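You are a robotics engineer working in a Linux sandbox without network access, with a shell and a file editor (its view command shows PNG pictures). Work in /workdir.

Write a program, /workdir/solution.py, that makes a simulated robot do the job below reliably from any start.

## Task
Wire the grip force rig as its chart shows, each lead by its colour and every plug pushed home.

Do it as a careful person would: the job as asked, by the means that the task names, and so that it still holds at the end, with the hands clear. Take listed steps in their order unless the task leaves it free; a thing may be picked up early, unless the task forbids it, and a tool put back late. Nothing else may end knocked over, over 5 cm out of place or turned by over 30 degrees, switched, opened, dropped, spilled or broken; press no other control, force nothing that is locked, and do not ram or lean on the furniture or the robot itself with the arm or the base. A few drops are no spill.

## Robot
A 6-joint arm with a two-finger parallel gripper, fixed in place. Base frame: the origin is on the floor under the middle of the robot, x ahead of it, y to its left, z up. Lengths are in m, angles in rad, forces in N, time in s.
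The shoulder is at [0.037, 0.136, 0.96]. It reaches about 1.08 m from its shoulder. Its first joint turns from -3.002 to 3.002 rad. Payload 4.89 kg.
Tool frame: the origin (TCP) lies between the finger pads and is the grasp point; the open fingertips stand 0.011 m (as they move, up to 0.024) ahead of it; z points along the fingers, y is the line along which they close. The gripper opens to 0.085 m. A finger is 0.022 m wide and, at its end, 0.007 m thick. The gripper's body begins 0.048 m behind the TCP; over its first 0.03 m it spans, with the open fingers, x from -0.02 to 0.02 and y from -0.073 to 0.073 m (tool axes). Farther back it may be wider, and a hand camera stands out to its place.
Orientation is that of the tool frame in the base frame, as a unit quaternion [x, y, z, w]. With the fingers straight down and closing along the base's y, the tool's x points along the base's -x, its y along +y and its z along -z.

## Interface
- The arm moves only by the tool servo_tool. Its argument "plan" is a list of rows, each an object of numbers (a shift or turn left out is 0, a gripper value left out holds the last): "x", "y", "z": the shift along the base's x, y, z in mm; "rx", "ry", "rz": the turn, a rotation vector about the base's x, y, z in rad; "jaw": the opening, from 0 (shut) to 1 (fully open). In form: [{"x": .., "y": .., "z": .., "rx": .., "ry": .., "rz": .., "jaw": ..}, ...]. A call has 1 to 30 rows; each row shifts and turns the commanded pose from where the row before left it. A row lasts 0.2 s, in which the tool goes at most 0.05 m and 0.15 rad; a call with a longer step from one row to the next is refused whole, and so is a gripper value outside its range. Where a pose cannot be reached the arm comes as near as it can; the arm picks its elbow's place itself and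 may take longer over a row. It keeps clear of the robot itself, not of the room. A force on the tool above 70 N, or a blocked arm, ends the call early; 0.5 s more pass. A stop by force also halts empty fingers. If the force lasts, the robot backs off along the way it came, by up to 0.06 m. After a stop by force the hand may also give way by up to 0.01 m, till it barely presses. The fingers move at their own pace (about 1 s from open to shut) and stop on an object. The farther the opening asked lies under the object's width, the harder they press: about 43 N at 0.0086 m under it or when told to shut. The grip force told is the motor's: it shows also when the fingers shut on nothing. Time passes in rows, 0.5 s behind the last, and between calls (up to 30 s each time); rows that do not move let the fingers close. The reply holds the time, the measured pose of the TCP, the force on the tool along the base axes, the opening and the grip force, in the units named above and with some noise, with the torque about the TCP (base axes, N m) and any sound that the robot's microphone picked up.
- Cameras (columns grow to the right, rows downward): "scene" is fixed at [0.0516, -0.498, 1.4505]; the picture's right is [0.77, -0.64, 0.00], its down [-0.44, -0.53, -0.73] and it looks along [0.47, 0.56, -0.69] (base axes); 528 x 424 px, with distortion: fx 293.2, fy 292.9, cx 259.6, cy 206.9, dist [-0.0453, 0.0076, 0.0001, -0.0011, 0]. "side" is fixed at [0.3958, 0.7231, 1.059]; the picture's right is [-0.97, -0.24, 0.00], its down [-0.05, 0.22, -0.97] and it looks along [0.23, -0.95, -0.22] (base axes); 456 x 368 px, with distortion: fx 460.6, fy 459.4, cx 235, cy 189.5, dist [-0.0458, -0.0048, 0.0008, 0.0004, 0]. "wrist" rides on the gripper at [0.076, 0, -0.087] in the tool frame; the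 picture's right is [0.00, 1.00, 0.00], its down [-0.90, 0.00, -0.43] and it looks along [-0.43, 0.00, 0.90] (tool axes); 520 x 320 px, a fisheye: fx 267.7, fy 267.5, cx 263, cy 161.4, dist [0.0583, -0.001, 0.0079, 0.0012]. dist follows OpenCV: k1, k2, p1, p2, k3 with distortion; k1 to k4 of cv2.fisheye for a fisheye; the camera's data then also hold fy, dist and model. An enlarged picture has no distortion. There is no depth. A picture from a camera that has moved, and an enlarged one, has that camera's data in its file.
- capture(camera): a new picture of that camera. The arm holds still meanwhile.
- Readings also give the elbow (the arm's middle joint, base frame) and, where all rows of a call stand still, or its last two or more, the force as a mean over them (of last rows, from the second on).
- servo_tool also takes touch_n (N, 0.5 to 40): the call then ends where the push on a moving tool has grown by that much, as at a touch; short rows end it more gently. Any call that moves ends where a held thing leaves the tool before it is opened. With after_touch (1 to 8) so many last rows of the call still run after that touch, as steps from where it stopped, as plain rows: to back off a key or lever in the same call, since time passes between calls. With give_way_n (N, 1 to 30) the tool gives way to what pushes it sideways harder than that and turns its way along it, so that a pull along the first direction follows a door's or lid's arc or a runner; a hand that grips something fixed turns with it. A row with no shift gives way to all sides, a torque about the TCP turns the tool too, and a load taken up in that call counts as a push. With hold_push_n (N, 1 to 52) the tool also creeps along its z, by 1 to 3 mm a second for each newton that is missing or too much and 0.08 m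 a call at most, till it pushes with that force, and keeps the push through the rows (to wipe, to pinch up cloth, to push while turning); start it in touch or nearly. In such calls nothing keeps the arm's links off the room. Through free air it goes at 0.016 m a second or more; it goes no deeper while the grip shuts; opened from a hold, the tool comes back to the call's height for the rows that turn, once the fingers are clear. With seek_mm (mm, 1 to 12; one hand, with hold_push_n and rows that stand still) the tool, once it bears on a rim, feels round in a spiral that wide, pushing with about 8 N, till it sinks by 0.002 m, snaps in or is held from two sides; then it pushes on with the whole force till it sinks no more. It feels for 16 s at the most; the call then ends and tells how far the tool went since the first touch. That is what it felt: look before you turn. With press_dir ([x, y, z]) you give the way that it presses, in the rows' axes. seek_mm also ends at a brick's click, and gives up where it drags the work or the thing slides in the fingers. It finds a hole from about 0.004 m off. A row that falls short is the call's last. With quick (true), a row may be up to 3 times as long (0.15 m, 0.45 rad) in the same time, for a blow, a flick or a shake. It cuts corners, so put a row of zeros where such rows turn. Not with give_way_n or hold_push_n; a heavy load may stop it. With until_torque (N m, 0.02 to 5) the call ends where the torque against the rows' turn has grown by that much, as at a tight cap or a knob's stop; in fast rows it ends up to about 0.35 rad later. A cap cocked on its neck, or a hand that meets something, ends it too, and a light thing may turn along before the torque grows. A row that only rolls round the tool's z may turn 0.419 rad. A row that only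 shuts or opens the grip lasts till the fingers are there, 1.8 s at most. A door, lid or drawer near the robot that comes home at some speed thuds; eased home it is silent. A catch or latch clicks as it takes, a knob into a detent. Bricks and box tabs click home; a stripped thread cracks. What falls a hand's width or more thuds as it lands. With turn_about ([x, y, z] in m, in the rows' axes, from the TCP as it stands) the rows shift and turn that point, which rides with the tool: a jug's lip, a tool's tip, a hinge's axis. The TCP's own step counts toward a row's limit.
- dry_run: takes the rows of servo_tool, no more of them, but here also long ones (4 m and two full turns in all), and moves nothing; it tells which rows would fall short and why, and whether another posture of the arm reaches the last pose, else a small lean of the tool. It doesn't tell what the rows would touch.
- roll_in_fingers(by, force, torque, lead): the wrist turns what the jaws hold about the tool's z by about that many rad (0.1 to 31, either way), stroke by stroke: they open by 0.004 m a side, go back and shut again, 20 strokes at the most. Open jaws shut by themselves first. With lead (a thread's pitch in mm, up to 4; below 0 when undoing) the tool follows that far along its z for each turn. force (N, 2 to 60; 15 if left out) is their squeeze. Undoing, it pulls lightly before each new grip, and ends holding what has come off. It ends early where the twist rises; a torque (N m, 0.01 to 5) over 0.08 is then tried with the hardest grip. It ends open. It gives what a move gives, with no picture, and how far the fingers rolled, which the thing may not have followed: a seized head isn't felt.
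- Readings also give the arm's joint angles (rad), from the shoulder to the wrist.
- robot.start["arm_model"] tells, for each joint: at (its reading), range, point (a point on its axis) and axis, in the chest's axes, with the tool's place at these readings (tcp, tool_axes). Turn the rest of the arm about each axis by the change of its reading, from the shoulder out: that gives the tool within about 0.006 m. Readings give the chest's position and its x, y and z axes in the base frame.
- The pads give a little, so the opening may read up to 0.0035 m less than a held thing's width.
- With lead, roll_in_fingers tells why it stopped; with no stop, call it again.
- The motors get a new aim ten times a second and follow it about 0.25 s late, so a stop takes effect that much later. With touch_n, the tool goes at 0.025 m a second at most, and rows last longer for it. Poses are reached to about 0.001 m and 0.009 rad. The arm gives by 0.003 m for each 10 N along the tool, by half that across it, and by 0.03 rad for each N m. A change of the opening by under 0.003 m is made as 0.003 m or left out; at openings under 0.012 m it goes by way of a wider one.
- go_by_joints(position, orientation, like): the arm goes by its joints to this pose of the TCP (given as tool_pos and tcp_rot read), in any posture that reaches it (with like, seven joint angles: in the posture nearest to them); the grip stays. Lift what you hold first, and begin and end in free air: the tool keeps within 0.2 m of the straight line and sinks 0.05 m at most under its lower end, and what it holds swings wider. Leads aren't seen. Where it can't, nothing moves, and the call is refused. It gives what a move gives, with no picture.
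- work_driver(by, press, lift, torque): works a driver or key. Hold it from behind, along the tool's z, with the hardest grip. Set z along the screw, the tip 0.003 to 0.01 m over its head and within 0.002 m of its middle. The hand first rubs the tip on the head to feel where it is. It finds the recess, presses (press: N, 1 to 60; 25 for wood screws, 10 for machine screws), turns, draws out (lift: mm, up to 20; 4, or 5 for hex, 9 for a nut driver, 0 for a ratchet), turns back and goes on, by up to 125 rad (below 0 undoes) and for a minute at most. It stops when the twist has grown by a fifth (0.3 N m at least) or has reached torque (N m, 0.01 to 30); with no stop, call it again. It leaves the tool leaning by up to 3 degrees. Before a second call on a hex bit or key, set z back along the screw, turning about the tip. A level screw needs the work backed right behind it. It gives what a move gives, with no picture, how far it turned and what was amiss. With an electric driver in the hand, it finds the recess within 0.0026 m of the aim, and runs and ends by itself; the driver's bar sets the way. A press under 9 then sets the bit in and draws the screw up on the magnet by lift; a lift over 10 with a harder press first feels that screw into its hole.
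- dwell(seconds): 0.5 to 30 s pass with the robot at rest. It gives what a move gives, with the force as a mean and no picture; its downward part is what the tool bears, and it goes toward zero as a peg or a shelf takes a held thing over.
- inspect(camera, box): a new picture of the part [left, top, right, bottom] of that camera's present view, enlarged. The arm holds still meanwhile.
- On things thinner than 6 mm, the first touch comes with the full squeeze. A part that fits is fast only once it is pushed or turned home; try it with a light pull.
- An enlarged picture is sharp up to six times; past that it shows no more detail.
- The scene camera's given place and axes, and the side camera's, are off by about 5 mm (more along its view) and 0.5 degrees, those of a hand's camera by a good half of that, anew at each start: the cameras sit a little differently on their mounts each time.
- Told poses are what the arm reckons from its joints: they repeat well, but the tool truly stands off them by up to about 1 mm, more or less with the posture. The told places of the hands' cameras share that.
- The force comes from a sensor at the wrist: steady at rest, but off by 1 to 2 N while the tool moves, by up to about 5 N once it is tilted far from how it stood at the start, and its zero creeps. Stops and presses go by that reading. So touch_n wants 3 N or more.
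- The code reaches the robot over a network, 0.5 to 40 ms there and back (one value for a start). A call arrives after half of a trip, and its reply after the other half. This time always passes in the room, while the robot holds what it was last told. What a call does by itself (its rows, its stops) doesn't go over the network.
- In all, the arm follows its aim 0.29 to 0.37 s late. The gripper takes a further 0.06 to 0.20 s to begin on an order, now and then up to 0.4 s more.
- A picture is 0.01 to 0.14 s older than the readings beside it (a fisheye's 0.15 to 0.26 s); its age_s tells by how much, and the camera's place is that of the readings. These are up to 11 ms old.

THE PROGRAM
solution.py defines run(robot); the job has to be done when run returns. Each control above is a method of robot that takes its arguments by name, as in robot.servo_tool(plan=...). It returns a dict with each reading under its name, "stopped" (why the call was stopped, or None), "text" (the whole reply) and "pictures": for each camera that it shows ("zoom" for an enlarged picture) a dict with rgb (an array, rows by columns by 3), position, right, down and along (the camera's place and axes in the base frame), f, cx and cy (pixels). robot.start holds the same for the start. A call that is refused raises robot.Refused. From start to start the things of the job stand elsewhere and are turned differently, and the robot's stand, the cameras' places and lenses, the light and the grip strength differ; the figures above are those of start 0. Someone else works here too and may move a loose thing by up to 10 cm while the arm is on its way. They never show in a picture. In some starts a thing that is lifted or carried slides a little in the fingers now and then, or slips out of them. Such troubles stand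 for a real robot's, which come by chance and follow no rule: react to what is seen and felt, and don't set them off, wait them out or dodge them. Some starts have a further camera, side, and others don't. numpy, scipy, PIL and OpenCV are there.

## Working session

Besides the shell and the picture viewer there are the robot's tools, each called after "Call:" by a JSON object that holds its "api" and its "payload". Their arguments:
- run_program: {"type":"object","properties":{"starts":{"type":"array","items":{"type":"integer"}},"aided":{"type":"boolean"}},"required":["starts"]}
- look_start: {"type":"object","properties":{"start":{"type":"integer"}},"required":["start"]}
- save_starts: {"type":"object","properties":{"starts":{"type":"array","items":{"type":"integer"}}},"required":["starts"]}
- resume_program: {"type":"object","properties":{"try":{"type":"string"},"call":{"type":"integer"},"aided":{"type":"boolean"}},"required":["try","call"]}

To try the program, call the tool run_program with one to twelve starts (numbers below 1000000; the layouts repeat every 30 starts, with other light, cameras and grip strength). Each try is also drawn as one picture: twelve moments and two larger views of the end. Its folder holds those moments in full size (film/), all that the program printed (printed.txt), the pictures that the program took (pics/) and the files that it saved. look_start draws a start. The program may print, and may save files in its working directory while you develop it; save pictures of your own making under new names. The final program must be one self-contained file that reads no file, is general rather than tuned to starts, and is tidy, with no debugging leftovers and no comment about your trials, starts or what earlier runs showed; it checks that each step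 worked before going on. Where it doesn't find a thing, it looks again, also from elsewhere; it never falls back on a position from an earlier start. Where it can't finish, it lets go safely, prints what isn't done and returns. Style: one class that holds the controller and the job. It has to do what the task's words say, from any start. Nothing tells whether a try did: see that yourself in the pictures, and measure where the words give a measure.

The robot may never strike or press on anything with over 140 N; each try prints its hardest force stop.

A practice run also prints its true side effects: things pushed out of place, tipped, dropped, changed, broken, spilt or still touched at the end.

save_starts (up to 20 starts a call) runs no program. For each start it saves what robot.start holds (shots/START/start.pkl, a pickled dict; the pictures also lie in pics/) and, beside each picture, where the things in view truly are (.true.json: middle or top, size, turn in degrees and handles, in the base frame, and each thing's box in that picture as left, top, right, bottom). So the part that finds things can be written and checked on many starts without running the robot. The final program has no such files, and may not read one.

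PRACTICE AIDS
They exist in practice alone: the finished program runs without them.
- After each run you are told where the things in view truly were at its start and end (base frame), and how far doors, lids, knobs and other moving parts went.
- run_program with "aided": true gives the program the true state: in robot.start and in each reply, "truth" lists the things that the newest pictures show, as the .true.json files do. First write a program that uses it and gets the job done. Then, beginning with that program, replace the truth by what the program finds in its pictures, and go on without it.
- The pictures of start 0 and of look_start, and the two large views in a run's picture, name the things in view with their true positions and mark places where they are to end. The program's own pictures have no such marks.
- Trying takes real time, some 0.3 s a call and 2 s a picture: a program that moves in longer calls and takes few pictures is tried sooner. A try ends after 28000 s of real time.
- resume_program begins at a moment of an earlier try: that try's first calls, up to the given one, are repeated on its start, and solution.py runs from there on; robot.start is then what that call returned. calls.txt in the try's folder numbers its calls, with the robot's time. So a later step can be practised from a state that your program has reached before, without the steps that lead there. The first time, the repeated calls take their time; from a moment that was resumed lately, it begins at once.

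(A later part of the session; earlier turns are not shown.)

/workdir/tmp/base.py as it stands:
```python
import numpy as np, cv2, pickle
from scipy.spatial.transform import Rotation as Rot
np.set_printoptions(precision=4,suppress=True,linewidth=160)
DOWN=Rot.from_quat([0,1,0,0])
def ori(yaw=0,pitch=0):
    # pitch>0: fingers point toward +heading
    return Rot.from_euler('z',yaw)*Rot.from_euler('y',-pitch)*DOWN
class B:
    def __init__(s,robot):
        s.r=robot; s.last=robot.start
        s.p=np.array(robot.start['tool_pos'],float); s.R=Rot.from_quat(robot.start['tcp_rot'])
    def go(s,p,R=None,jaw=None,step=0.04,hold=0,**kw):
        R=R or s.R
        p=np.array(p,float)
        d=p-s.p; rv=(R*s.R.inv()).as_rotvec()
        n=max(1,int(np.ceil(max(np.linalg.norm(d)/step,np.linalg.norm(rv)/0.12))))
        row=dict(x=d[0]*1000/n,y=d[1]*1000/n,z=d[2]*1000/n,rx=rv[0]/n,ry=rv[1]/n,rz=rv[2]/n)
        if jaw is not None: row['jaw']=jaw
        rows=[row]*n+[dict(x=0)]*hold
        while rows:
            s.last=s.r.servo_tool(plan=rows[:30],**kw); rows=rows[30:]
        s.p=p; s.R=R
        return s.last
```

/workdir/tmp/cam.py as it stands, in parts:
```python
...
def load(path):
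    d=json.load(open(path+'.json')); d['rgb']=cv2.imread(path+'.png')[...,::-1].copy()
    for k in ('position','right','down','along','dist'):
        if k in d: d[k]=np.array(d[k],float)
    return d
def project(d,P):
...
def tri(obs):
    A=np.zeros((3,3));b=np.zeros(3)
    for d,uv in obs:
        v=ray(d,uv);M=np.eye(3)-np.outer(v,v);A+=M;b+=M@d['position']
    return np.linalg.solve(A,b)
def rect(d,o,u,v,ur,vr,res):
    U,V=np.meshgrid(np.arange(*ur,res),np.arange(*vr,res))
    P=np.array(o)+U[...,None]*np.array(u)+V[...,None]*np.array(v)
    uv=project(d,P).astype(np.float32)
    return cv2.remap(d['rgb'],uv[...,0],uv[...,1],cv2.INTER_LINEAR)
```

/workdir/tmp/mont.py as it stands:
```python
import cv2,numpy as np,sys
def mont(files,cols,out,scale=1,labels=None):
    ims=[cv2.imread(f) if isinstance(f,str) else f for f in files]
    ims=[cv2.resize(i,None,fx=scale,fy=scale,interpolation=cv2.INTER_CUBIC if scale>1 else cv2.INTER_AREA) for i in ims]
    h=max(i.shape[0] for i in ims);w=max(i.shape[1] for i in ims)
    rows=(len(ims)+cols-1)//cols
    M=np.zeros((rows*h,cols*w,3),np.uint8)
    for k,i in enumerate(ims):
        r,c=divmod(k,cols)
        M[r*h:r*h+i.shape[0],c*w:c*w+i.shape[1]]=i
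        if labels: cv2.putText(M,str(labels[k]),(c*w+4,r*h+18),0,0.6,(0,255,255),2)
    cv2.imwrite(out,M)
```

View /workdir/tmp/a.png

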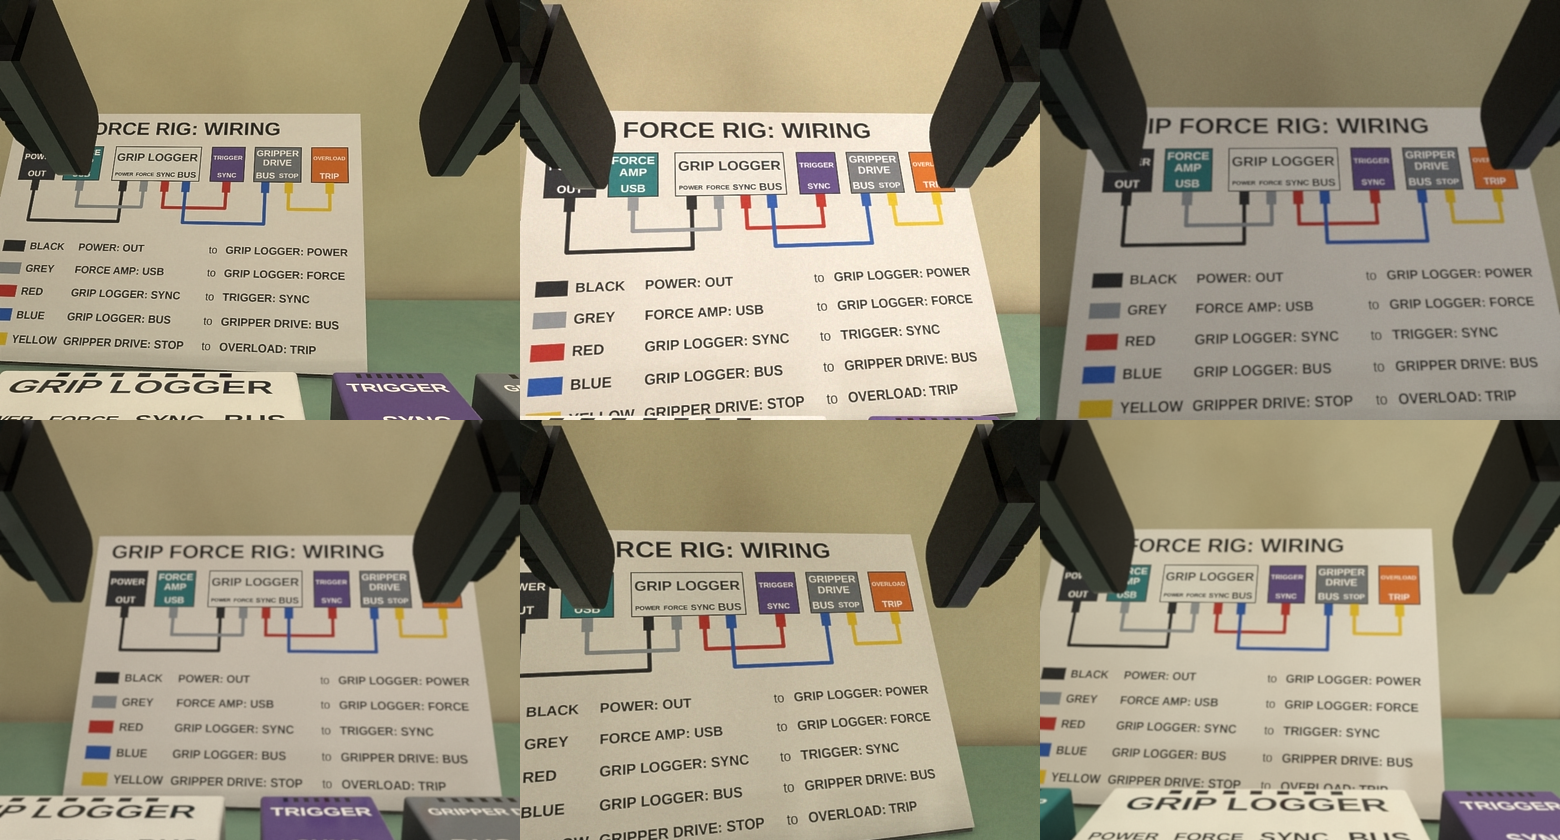

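View /workdir/tmp/b.png

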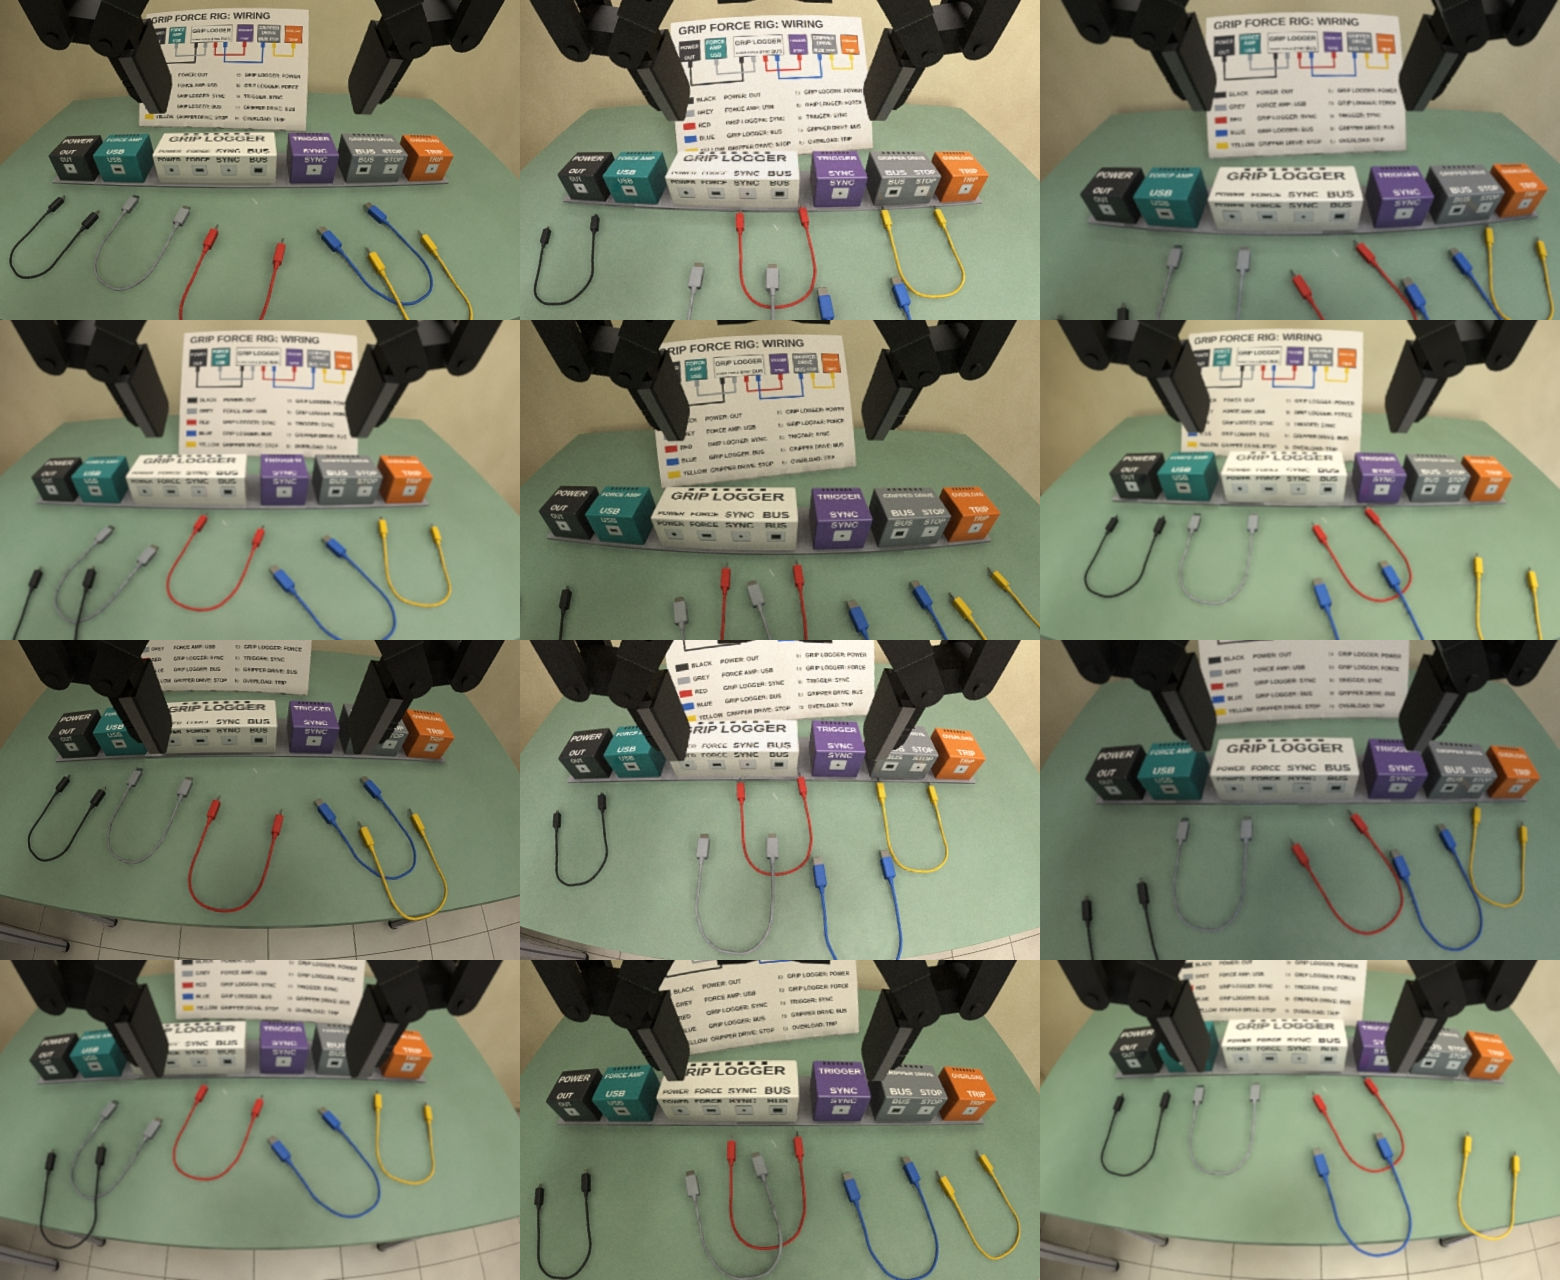

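```bash
cd /workdir; cat >> tmp/base.py <<'E'
    def cam(s):
        s.pic=s.r.capture(camera='wrist')['pictures']['wrist']; return s.pic
    def zoom(s,P,half):
        # P world point, half: half-size in wrist px
        R=s.R.as_matrix(); c=s.p+R@[0.076,0,-0.087]
        A=np.array([[0,1,0],[-0.903,0,-0.429],[-0.429,0,0.903]])@R.T
        q=A@(np.array(P)-c); r=np.hypot(q[0],q[1]); t=np.arctan2(r,q[2]); td=t*(1+0.0583*t*t)
        u,v=263+267.7*td*q[0]/r,161.4+267.7*td*q[1]/r
        box=[int(max(0,u-half)),int(max(0,v-half)),int(min(520,u+half)),int(min(320,v+half))]
        r=s.r.inspect(camera='wrist',box=box); s.truth=r.get('truth'); return r['pictures']['zoom']
    def say(s,t='',r=None):
        r=r or s.last
        e=(Rot.from_quat(r['tcp_rot'])*s.R.inv()).as_rotvec()
        extra=[l for l in r['text'].split('\n') if not l.startswith(('time_s','tool_pos','tcp_rot','wrist_force','moment','grip_width','grasp_force','joint','elbow','chest'))]
        print(t,r['time_s'],np.array(r['tool_pos']),e.round(3),'F',r['wrist_force'],'M',r['moment'],r['grip_width'],r['grasp_force'],r['stopped'],extra)
    def sync(s):
        s.p=np.array(s.last['tool_pos'],float)
def things(t): return t['things'] if isinstance(t,dict) else t
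E
cat tmp/base.py > solution.py; cat >> solution.py <<'E'
def run(robot):
    b=B(robot)
    PL=[(0.677,0.227,7),(0.614,-0.004,-6),(0.683,0.009,14),(0.663,-0.15,1),(0.599,-0.292,6)]
    for x,y,a in PL:
        a=np.radians(a); d=np.array([np.cos(a),np.sin(a),0]); c=np.array([x,y,0.746])
        b.go(c+0.076*d+[0,0,0.10],ori(a,0),hold=2); b.zoom(c,45)
        b.go(c+0.0*d+[0,0,0.10],ori(a,0),hold=2); b.zoom(c,45)
    S=np.array([0.7625,0.2125,0.78])
    for p in ([-0.05,0,0.03],[-0.05,0.04,0.06],[-0.05,-0.04,0.06],[-0.1,0,0.03]):
        b.go(S+p+[0,0,0.04] if p[1]==0 and p[0]>-0.06 else S+p,ori(0,0),hold=2); b.zoom(S,35)
    x,y,a=PL[0]
    a=np.radians(a); d=np.array([np.cos(a),np.sin(a),0]); c=np.array([x,y,0.74])-0.007*d
    b.go(c+[0,0,0.06],ori(a,0),jaw=0.3,hold=3); b.say('above')
    b.go(c+[0,0,0.015],step=0.005,touch_n=4); b.say('touch'); b.sync()
    b.go(b.p+[0,0,0.003],hold=2); b.say('up')
    b.go(b.p,jaw=0,hold=2); b.say('grip')
    b.zoom(c+0.015*d,60)
    b.go(b.p+[0,0,0.034],hold=2); b.say('lift')
    b.zoom(c+0.015*d+[0,0,0.04],60)
    print([t for t in things(b.truth) if 'black' in t['name']])
    b.go([S[0]-0.045,S[1],b.p[2]],ori(0,0),hold=2); b.say('front')
    b.zoom(S+[-0.02,0,0],60)
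    print([t for t in things(b.truth) if 'black' in t['name']])
E
```

```text
(no output)
```

Call:
{"api": "run_program", "payload": {"starts": [0], "aided": true}}

```text
start 0: the program ran to its end; ended at 37 s after 37 calls; force stops 0; side effects: rig black a is still touched; picture: runs/006_start0/film.png
truly, at the start (base frame, m): black lead middle [0.592, 0.166, 0.743]; black plug middle [0.677, 0.227, 0.746], turned -83.0 degrees; black plug middle [0.689, 0.127, 0.746], turned -83.0 degrees; grey lead middle [0.518, -0.044, 0.743]; grey plug middle [0.614, -0.004, 0.745], turned -96.0 degrees; grey plug middle [0.603, -0.103, 0.745], turned -96.0 degrees; red lead middle [0.607, -0.057, 0.749]; red plug middle [0.683, 0.009, 0.746], turned -76.0 degrees; red plug middle [0.708, -0.088, 0.746], turned -76.0 degrees; blue lead middle [0.57, -0.202, 0.743]; blue plug middle [0.663, -0.15, 0.746], turned -89.0 degrees; blue plug middle [0.665, -0.25, 0.746], turned -89.0 degrees; yellow lead middle [0.512, -0.352, 0.743]; yellow plug middle [0.599, -0.292, 0.746], turned -84.0 degrees; yellow plug middle [0.61, -0.392, 0.746], turned -84.0 degrees
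truly, at the end (base frame, m): black lead middle [0.617, 0.176, 0.754]; black plug middle [0.724, 0.213, 0.78], turned -90.0 degrees; black plug middle [0.689, 0.127, 0.746], turned -83.0 degrees; grey lead middle [0.518, -0.044, 0.743]; grey plug middle [0.614, -0.004, 0.745], turned -96.0 degrees; grey plug middle [0.603, -0.103, 0.745], turned -96.0 degrees; red lead middle [0.607, -0.057, 0.749]; red plug middle [0.683, 0.009, 0.746], turned -76.0 degrees; red plug middle [0.708, -0.088, 0.746], turned -76.0 degrees; blue lead middle [0.57, -0.202, 0.743]; blue plug middle [0.663, -0.15, 0.746], turned -89.0 degrees; blue plug middle [0.665, -0.25, 0.746], turned -89.0 degrees; yellow lead middle [0.512, -0.352, 0.743]; yellow plug middle [0.599, -0.292, 0.746], turned -84.0 degrees; yellow plug middle [0.61, -0.392, 0.746], turned -84.0 degrees
above 29.1 [0.6697 0.2265 0.7996] [-0.002  0.004 -0.   ] F [-0.4, -0.3, 0.0] M [0.05, -0.06, 0.02] 0.0257 0.1 None ['mean force: [-0.28, -0.16, -0.11]']
touch 31.7 [0.6704 0.2264 0.7636] [-0.     0.006 -0.   ] F [-0.3, -0.2, 0.2] M [0.04, -0.07, 0.0] 0.0257 0.0 stopped in row 10: the force on the tool changed by as much as was asked; the commanded pose now lies on the row's line, as far along as the tool got ["stopped in row 10: the force on the tool changed by as much as was asked; the commanded pose now lies on the row's line, as far along as the tool got"]
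up 33.0 [0.6704 0.2263 0.7666] [-0.002  0.004 -0.   ] F [-0.4, 0.3, -0.1] M [-0.04, -0.05, 0.01] 0.0257 0.1 None ['mean force: [-0.37, 0.4, 0.0]']
grip 34.6 [0.6704 0.2263 0.7665] [-0.002  0.004 -0.   ] F [-0.2, 0.4, -0.1] M [-0.05, -0.02, 0.0] 0.0129 42.8 None ['mean force: [-0.32, 0.42, -0.05]']
lift 36.0 [0.6701 0.2263 0.8004] [-0.002 -0.    -0.   ] F [-0.2, 0.3, -0.6] M [-0.04, 0.0, -0.01] 0.0129 42.6 None ['mean force: [-0.47, 0.0, -0.31]']
[{'name': 'black lead', 'centre': [0.592, 0.167, 0.754], 'corners': [[0.666, 0.125, 0.746], [0.654, 0.224, 0.78], [0.558, 0.205, 0.757], [0.563, 0.126, 0.742]], 'top_z': 0.78}, {'name': 'black plug', 'centre': [0.676, 0.227, 0.78], 'size': [0.013, 0.012, 0.048], 'yaw': -83.0, 'tilt': 90, 'foot_top_z': [0.774, 0.786]}, {'name': 'black plug', 'centre': [0.689, 0.127, 0.746], 'size': [0.013, 0.012, 0.048], 'yaw': -83.0, 'tilt': 90, 'foot_top_z': [0.74, 0.752]}]
front 37.5 [0.7175 0.2127 0.8004] [-0.002  0.002  0.002] F [-1.1, 0.1, -0.6] M [-0.02, -0.15, 0.01] 0.0129 42.5 None ['mean force: [-0.49, -0.06, -0.6]']
[{'name': 'black lead', 'centre': [0.617, 0.176, 0.754], 'corners': [[0.701, 0.213, 0.78], [0.59, 0.212, 0.755], [0.574, 0.138, 0.742], [0.666, 0.125, 0.746]], 'top_z': 0.78}, {'name': 'black plug', 'centre': [0.724, 0.213, 0.78], 'size': [0.013, 0.012, 0.048], 'yaw': -90.0, 'tilt': 90, 'foot_top_z': [0.774, 0.786]}, {'name': 'black plug', 'centre': [0.689, 0.127, 0.746], 'size': [0.013, 0.012, 0.048], 'yaw': -83.0, 'tilt': 90, 'foot_top_z': [0.74, 0.752]}]
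```

```bash
cd /workdir; python3 -c "
import sys,glob;sys.path.insert(0,'tmp')
from mont import *
r=lambda n:cv2.rotate(cv2.imread(n),cv2.ROTATE_180)
F=sorted(glob.glob('runs/006_start0/pics/*zoom.png'));print([f[-12:-9] for f in F])
mont([r(f) for f in F[0:10:2]+F[1:10:2]+F[10:12]+F[14:]],5,'tmp/a.png',0.7)
"
```

```text
['002', '004', '007', '009', '011', '013', '016', '018', '020', '022', '025', '027', '029', '031', '038', '040', '042']
```

View /workdir/tmp/a.png

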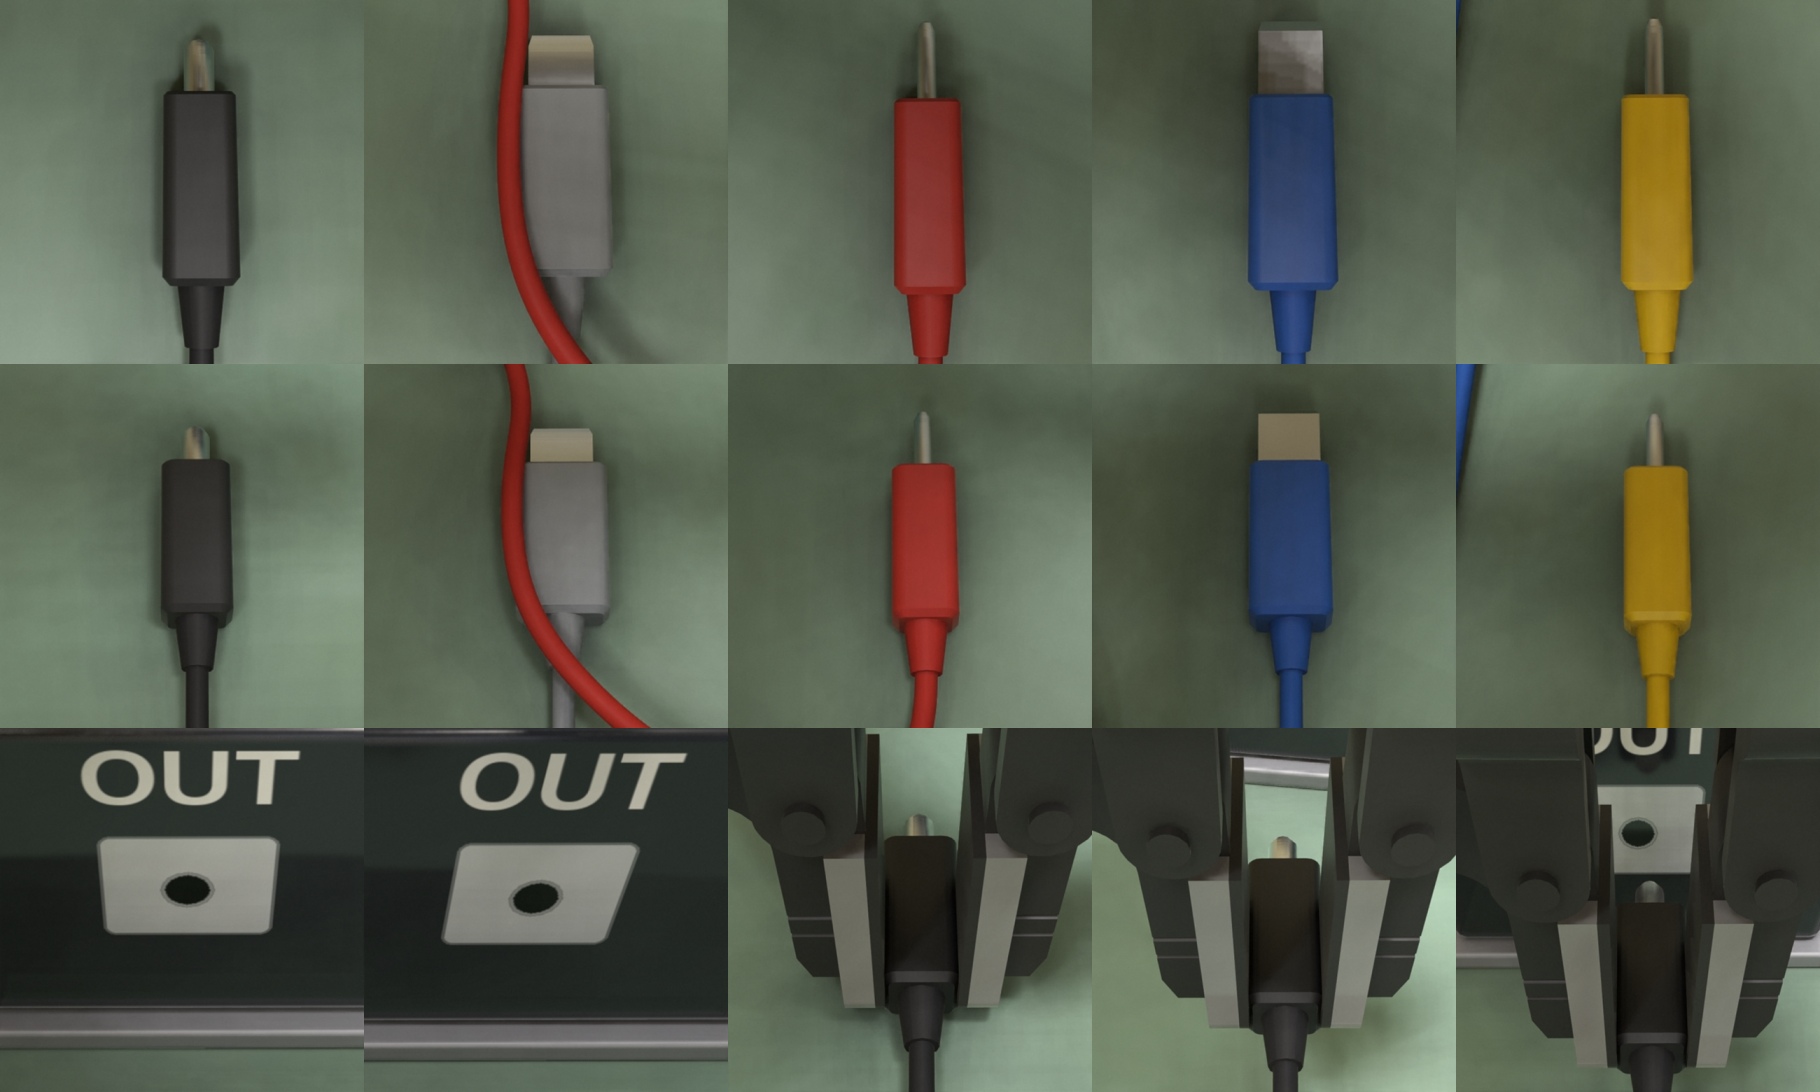

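```bash
cd /workdir; python3 - <<'E'
import sys;sys.path.insert(0,'tmp')
from cam import *
from mont import mont
P='runs/006_start0/pics/'
obs=[]
for n in '025 027 029 031 042'.split():
    d=load(P+n+'_zoom'); g=d['rgb'].astype(float).mean(2)
    m=(g<70).astype(np.uint8); N,L,st,c=cv2.connectedComponentsWithStats(m)
    e=project(d,[0.7625,0.2125,0.78]); k=np.argmin(np.linalg.norm(c-e,axis=1)+1e3*(st[:,4]<500)+1e3*(st[:,4]>5000))
    print(n,d['f'],d['cx'],d['cy'],d['position'],d['along'],c[k],st[k]); obs.append((d,c[k]))
X=tri(obs[:4]);print(X,[project(d,X)-u for d,u in obs])
ims=[rect(obs[0][0],X,[0,-1,0],[0,0,-1],(-0.025,0.025),(-0.035,0.035),0.0001)]
PL=[(0.677,0.227,7,.752),(0.614,-0.004,-6,.75),(0.683,0.009,14,.752),(0.663,-0.15,1,.753),(0.599,-0.292,6,.752)]
for (x,y,a,z),n in zip(PL,'002 007 011 016 020'.split()):
    a=np.radians(a); u=np.array([np.sin(a),-np.cos(a),0]);v=-np.array([np.cos(a),np.sin(a),0])
    ims.append(rect(load(P+n+'_zoom'),[x,y,z],u,v,(-0.012,0.012),(-0.035,0.035),0.0001))
M=np.hstack(ims)[...,::-1].copy()
for y in range(0,700,50): cv2.line(M,(0,y),(M.shape[1],y),(255,255,0),1) if y%100==50 else cv2.line(M,(0,y),(20,y),(255,255,0),1)
cv2.imwrite('tmp/a.png',M)
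E
```

```text
025 1878.3 259.8 -187.7 [0.6356 0.2141 0.9371] [ 0.4271 -0.0001 -0.9042] [251.4983 288.114 ] [ 219  268   66   42 2035]
027 1780.2 657.2 -232.3 [0.636  0.2536 0.9273] [ 0.4276 -0.     -0.904 ] [274.0751 276.1534] [ 242  255   65   44 2118]
029 1780.2 -130.2 -232.3 [0.6363 0.1738 0.9272] [ 0.4276  0.0001 -0.904 ] [247.0557 270.6868] [ 215  249   65   44 2082]
031 1785.9 259.8 -721.2 [0.5857 0.2131 0.8974] [ 0.4275  0.0001 -0.904 ] [262.2709 376.0587] [ 229  344   67   65 3186]
042 1033.2 259.8 -87.6 [0.6405 0.2136 0.8876] [ 0.4288 -0.0011 -0.9034] [259.2113 368.7321] [ 236  350   47   38 1325]
[0.7641 0.2135 0.781 ] [array([ 1.8816, -1.1513]), array([ 0.368 , -2.6426]), array([-0.2063,  3.548 ]), array([-1.6268,  0.3314]), array([-0.2414,  0.2243])]
```

View /workdir/tmp/a.png

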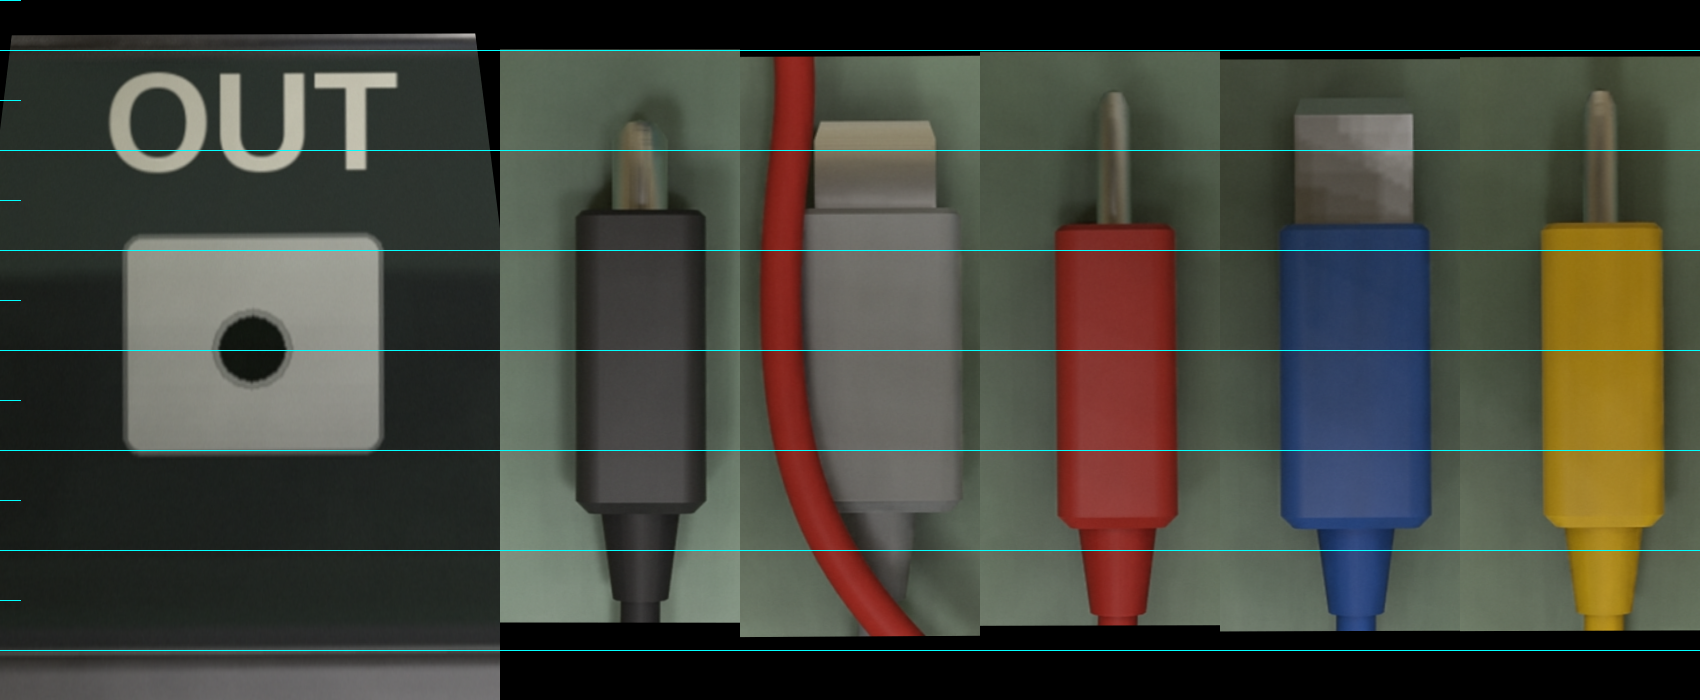

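```bash
cd /workdir; cat tmp/base.py > solution.py; cat >> solution.py <<'E'
def run(robot):
    b=B(robot); b.R=ori(0,0)
    p0=np.array([0.728,0.2151,0.8004])
    b.go(p0,hold=2); b.say('front'); b.zoom([0.75,0.2135,0.78],40)
    for dy,dz in [(5,0),(2.5,0),(2,0),(1.5,0),(1,0),(-2.5,0),(-2,0),(-1.5,0),(0,2.5),(0,1.5),(0,-2.5),(0,-1.5),(0,0)]:
        p=p0+[0,dy/1000,dz/1000]
        b.go(p,hold=1)
        b.go(p+[0.014,0,0],step=0.001,touch_n=4); b.last['stopped']=bool(b.last['stopped']); b.last['text']=b.last['text'].replace('stopped in','time_s');b.say(f'{dy},{dz}'); b.sync()
        if (dy,dz)==(0,0): break
        b.go(p,step=0.003)
    for k in range(10):
        b.go(b.p+[0.0015,0,0],hold=2); b.say('push')
        if b.last['wrist_force'][0]<-45: break
    b.zoom([0.75,0.2135,0.78],40)
    print([t for t in things(b.truth) if 'black p' in t['name']])
    for k in range(10):
        b.go(b.p+[-0.0015,0,0],hold=2); b.say('pull')
        if b.last['wrist_force'][0]>3: break
    b.go(b.p,jaw=0.3,hold=2); b.go(b.p+[0,0,0.05],hold=2); b.zoom([0.75,0.2135,0.78],40)
    print([t for t in things(b.truth) if 'black p' in t['name']])
E
```

```text
(no output)
```

Call:
{"api": "resume_program", "payload": {"try": "runs/006_start0", "call": 37, "aided": true}}

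```text
start 0: the program ran to its end; ended at 130 s after 61 calls; force stops 0; side effects: none; picture: runs/007_start0/film.png
truly, at the start (base frame, m): black lead middle [0.592, 0.166, 0.743]; black plug middle [0.677, 0.227, 0.746], turned -83.0 degrees; black plug middle [0.689, 0.127, 0.746], turned -83.0 degrees; grey lead middle [0.518, -0.044, 0.743]; grey plug middle [0.614, -0.004, 0.745], turned -96.0 degrees; grey plug middle [0.603, -0.103, 0.745], turned -96.0 degrees; red lead middle [0.607, -0.057, 0.749]; red plug middle [0.683, 0.009, 0.746], turned -76.0 degrees; red plug middle [0.708, -0.088, 0.746], turned -76.0 degrees; blue lead middle [0.57, -0.202, 0.743]; blue plug middle [0.663, -0.15, 0.746], turned -89.0 degrees; blue plug middle [0.665, -0.25, 0.746], turned -89.0 degrees; yellow lead middle [0.512, -0.352, 0.743]; yellow plug middle [0.599, -0.292, 0.746], turned -84.0 degrees; yellow plug middle [0.61, -0.392, 0.746], turned -84.0 degrees
truly, at the end (base frame, m): black lead middle [0.633, 0.191, 0.755]; black plug middle [0.75, 0.215, 0.779], turned -90.0 degrees; black plug middle [0.69, 0.128, 0.746], turned -95.0 degrees; grey lead middle [0.518, -0.044, 0.743]; grey plug middle [0.614, -0.004, 0.745], turned -96.0 degrees; grey plug middle [0.603, -0.103, 0.745], turned -96.0 degrees; red lead middle [0.607, -0.057, 0.749]; red plug middle [0.683, 0.009, 0.746], turned -76.0 degrees; red plug middle [0.708, -0.088, 0.746], turned -76.0 degrees; blue lead middle [0.57, -0.202, 0.743]; blue plug middle [0.663, -0.15, 0.746], turned -89.0 degrees; blue plug middle [0.665, -0.25, 0.746], turned -89.0 degrees; yellow lead middle [0.512, -0.352, 0.743]; yellow plug middle [0.599, -0.292, 0.746], turned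 -84.0 degrees; yellow plug middle [0.61, -0.392, 0.746], turned -84.0 degrees
2.8 None ['mean force: [-9.7, -2.3, 1.34]']
push 112.7 [0.743  0.2151 0.7996] [-0.004  0.012  0.   ] F [-9.6, -1.9, -0.5] M [-0.15, 0.12, -0.06] 0.0129 42.9 None ['mean force: [-9.58, -2.07, -0.36]', 'heard: snap']
push 114.0 [0.7442 0.2151 0.7996] [-0.004  0.012  0.   ] F [-10.2, -2.0, -0.1] M [-0.14, 0.08, -0.05] 0.0129 42.9 None ['mean force: [-10.02, -2.08, -0.14]']
push 115.3 [0.7443 0.2151 0.7996] [-0.006  0.012  0.   ] F [-13.6, -2.4, 0.9] M [-0.13, 0.07, -0.03] 0.0129 43.0 None ['mean force: [-13.54, -2.35, 0.84]']
push 116.5 [0.7443 0.2151 0.7996] [-0.004  0.016  0.   ] F [-17.4, -2.9, 2.1] M [-0.14, 0.13, -0.04] 0.0129 43.2 None ['mean force: [-17.62, -2.9, 1.95]']
push 117.8 [0.7444 0.2151 0.7997] [-0.004  0.018  0.   ] F [-22.4, -3.6, 5.0] M [-0.16, 0.13, -0.05] 0.0129 43.3 None ['mean force: [-22.45, -3.63, 5.01]']
[{'name': 'black plug', 'centre': [0.75, 0.215, 0.779], 'size': [0.013, 0.012, 0.048], 'yaw': -90.0, 'tilt': 87, 'foot_top_z': [0.772, 0.786]}, {'name': 'black plug', 'centre': [0.69, 0.128, 0.746], 'size': [0.013, 0.012, 0.048], 'yaw': -95.0, 'tilt': 90, 'foot_top_z': [0.74, 0.752]}]
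pull 119.1 [0.7443 0.2151 0.7996] [-0.004  0.016  0.   ] F [-17.9, -2.9, 4.1] M [-0.15, 0.14, -0.04] 0.0129 43.1 None ['mean force: [-18.72, -3.07, 4.14]']
pull 120.4 [0.7443 0.2151 0.7995] [-0.006  0.012  0.   ] F [-14.3, -2.2, 2.7] M [-0.17, 0.09, -0.04] 0.0129 42.9 None ['mean force: [-14.5, -2.38, 2.86]']
pull 121.7 [0.7443 0.2151 0.7995] [-0.004  0.01   0.   ] F [-9.3, -1.6, -0.3] M [-0.14, 0.07, -0.04] 0.0129 42.8 None ['mean force: [-9.85, -1.66, 0.04]']
pull 122.9 [0.7442 0.2151 0.7995] [-0.006  0.008 -0.002] F [-7.2, -2.7, -0.6] M [-0.18, 0.05, -0.07] 0.0129 42.8 None ['mean force: [-7.27, -2.75, -0.83]']
pull 124.2 [0.7442 0.2151 0.7994] [-0.006  0.006 -0.002] F [-2.6, -2.2, -2.0] M [-0.14, -0.02, -0.06] 0.0129 42.5 None ['mean force: [-2.76, -2.18, -1.95]']
pull 125.5 [0.7441 0.2151 0.7993] [-0.004  0.002  0.   ] F [1.8, -1.7, -3.2] M [-0.12, -0.12, -0.04] 0.0129 42.8 None ['mean force: [2.02, -1.58, -3.15]']
pull 126.7 [0.744  0.2151 0.7992] [-0.004 -0.002  0.   ] F [6.4, -0.9, -4.2] M [-0.1, -0.17, -0.03] 0.0129 43.3 None ['mean force: [6.52, -0.87, -4.11]']
[{'name': 'black plug', 'centre': [0.75, 0.215, 0.779], 'size': [0.013, 0.012, 0.048], 'yaw': -90.0, 'tilt': 88, 'foot_top_z': [0.772, 0.785]}, {'name': 'black plug', 'centre': [0.69, 0.128, 0.746], 'size': [0.013, 0.012, 0.048], 'yaw': -95.0, 'tilt': 90, 'foot_top_z': [0.74, 0.752]}]
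```

```bash
cd /workdir; head -22 runs/007_start0/printed.txt | cut -c1-170; python3 -c "
import sys,glob;sys.path.insert(0,'tmp')
from mont import *
r=lambda n:cv2.rotate(cv2.imread(n),cv2.ROTATE_180)
F=sorted(glob.glob('runs/007_start0/pics/*zoom.png'));print([f[-12:-9] for f in F])
mont([r(f) for f in F[-3:]],3,'tmp/a.png',0.8)
"
```

```text
front 38.8 [0.7274 0.215  0.8003] [-0.002  0.002  0.002] F [-1.0, -0.2, -0.3] M [0.03, -0.16, 0.02] 0.0129 42.9 None ['mean force: [-0.79, 0.0, -0.26]']
5,0 42.7 [0.7348 0.2202 0.8003] [-0.002  0.002  0.002] F [-1.2, 0.0, -0.8] M [-0.02, -0.06, -0.01] 0.0129 43.0 True []
2.5,0 47.8 [0.735  0.2173 0.7996] [-0.002  0.002  0.   ] F [-1.3, 0.1, -0.9] M [-0.07, -0.09, 0.0] 0.0129 42.8 True []
2,0 52.8 [0.7348 0.2172 0.8008] [-0.002  0.002  0.002] F [-1.5, 0.4, -0.9] M [-0.07, -0.1, 0.01] 0.0129 42.8 True []
1.5,0 57.9 [0.735  0.2165 0.8   ] [-0.002  0.002  0.   ] F [-0.6, -0.5, -0.3] M [0.04, -0.03, 0.01] 0.0129 42.5 True []
1,0 63.0 [0.735  0.216  0.8007] [-0.002  0.002  0.   ] F [-0.9, 0.4, -0.8] M [-0.1, -0.04, 0.0] 0.0129 42.7 True []
-2.5,0 68.0 [0.7348 0.2129 0.8004] [-0.002  0.002  0.002] F [-0.7, 0.4, -0.9] M [-0.03, -0.01, 0.01] 0.0129 42.9 True []
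-2,0 73.1 [0.7347 0.2129 0.8005] [-0.002  0.002  0.002] F [-1.0, 0.4, -0.7] M [-0.02, -0.09, 0.02] 0.0129 42.7 True []
-1.5,0 78.2 [0.7359 0.2149 0.7995] [0.    0.004 0.004] F [0.8, 2.3, -2.9] M [0.06, -0.02, 0.07] 0.0129 42.5 True []
0,2.5 83.4 [0.7346 0.2138 0.8037] [-0.002  0.002  0.002] F [-1.3, -0.1, -0.2] M [0.01, -0.1, -0.01] 0.0129 42.7 True []
0,1.5 88.6 [0.736  0.215  0.8009] [-0.002  0.004  0.   ] F [1.0, -0.4, -4.0] M [-0.05, 0.0, -0.01] 0.0129 42.5 True []
0,-2.5 94.5 [0.738  0.2149 0.7993] [-0.002  0.     0.002] F [0.1, 0.0, -1.1] M [0.0, -0.16, 0.0] 0.0129 43.0 True []
0,-1.5 99.6 [0.7348 0.215  0.7993] [-0.004  0.     0.   ] F [0.0, -0.8, 0.6] M [-0.09, -0.13, -0.03] 0.0129 43.1 True []
0,0 105.1 [0.7373 0.2151 0.7996] [-0.004  0.    -0.002] F [1.5, -2.1, -1.8] M [-0.04, -0.04, -0.07] 0.0129 42.8 True []
push 106.4 [0.7374 0.2152 0.7997] [-0.006  0.006 -0.002] F [-1.6, -2.7, -1.9] M [-0.05, 0.02, -0.08] 0.0129 42.6 None ['mean force: [-1.51, -2.71, -1.94]']
push 107.7 [0.7384 0.2152 0.7998] [-0.004  0.008  0.   ] F [-5.2, -1.9, 0.8] M [-0.07, 0.08, -0.06] 0.0129 42.9 None ['mean force: [-5.07, -1.93, 0.6]']
push 108.9 [0.7389 0.2152 0.7999] [-0.004  0.008  0.   ] F [-6.5, -1.9, -0.6] M [-0.04, 0.12, -0.06] 0.0129 42.7 None ['mean force: [-6.41, -2.01, -0.71]']
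push 110.2 [0.7404 0.2152 0.7999] [-0.004  0.008  0.   ] F [-9.7, -3.0, 1.6] M [0.03, 0.08, -0.06] 0.0129 43.1 None ['mean force: [-9.51, -2.72, 1.6]']
push 111.5 [0.7416 0.2149 0.7996] [-0.004  0.008  0.   ] F [-9.6, -2.2, 1.6] M [-0.09, 0.06, -0.05] 0.0129 42.8 None ['mean force: [-9.7, -2.3, 1.34]']
push 112.7 [0.743  0.2151 0.7996] [-0.004  0.012  0.   ] F [-9.6, -1.9, -0.5] M [-0.15, 0.12, -0.06] 0.0129 42.9 None ['mean force: [-9.58, -2.07, -0.36]', 'heard: snap']
push 114.0 [0.7442 0.2151 0.7996] [-0.004  0.012  0.   ] F [-10.2, -2.0, -0.1] M [-0.14, 0.08, -0.05] 0.0129 42.9 None ['mean force: [-10.02, -2.08, -0.14]']
push 115.3 [0.7443 0.2151 0.7996] [-0.006  0.012  0.   ] F [-13.6, -2.4, 0.9] M [-0.13, 0.07, -0.03] 0.0129 43.0 None ['mean force: [-13.54, -2.35, 0.84]']
['043', '045', '109', '120']
```

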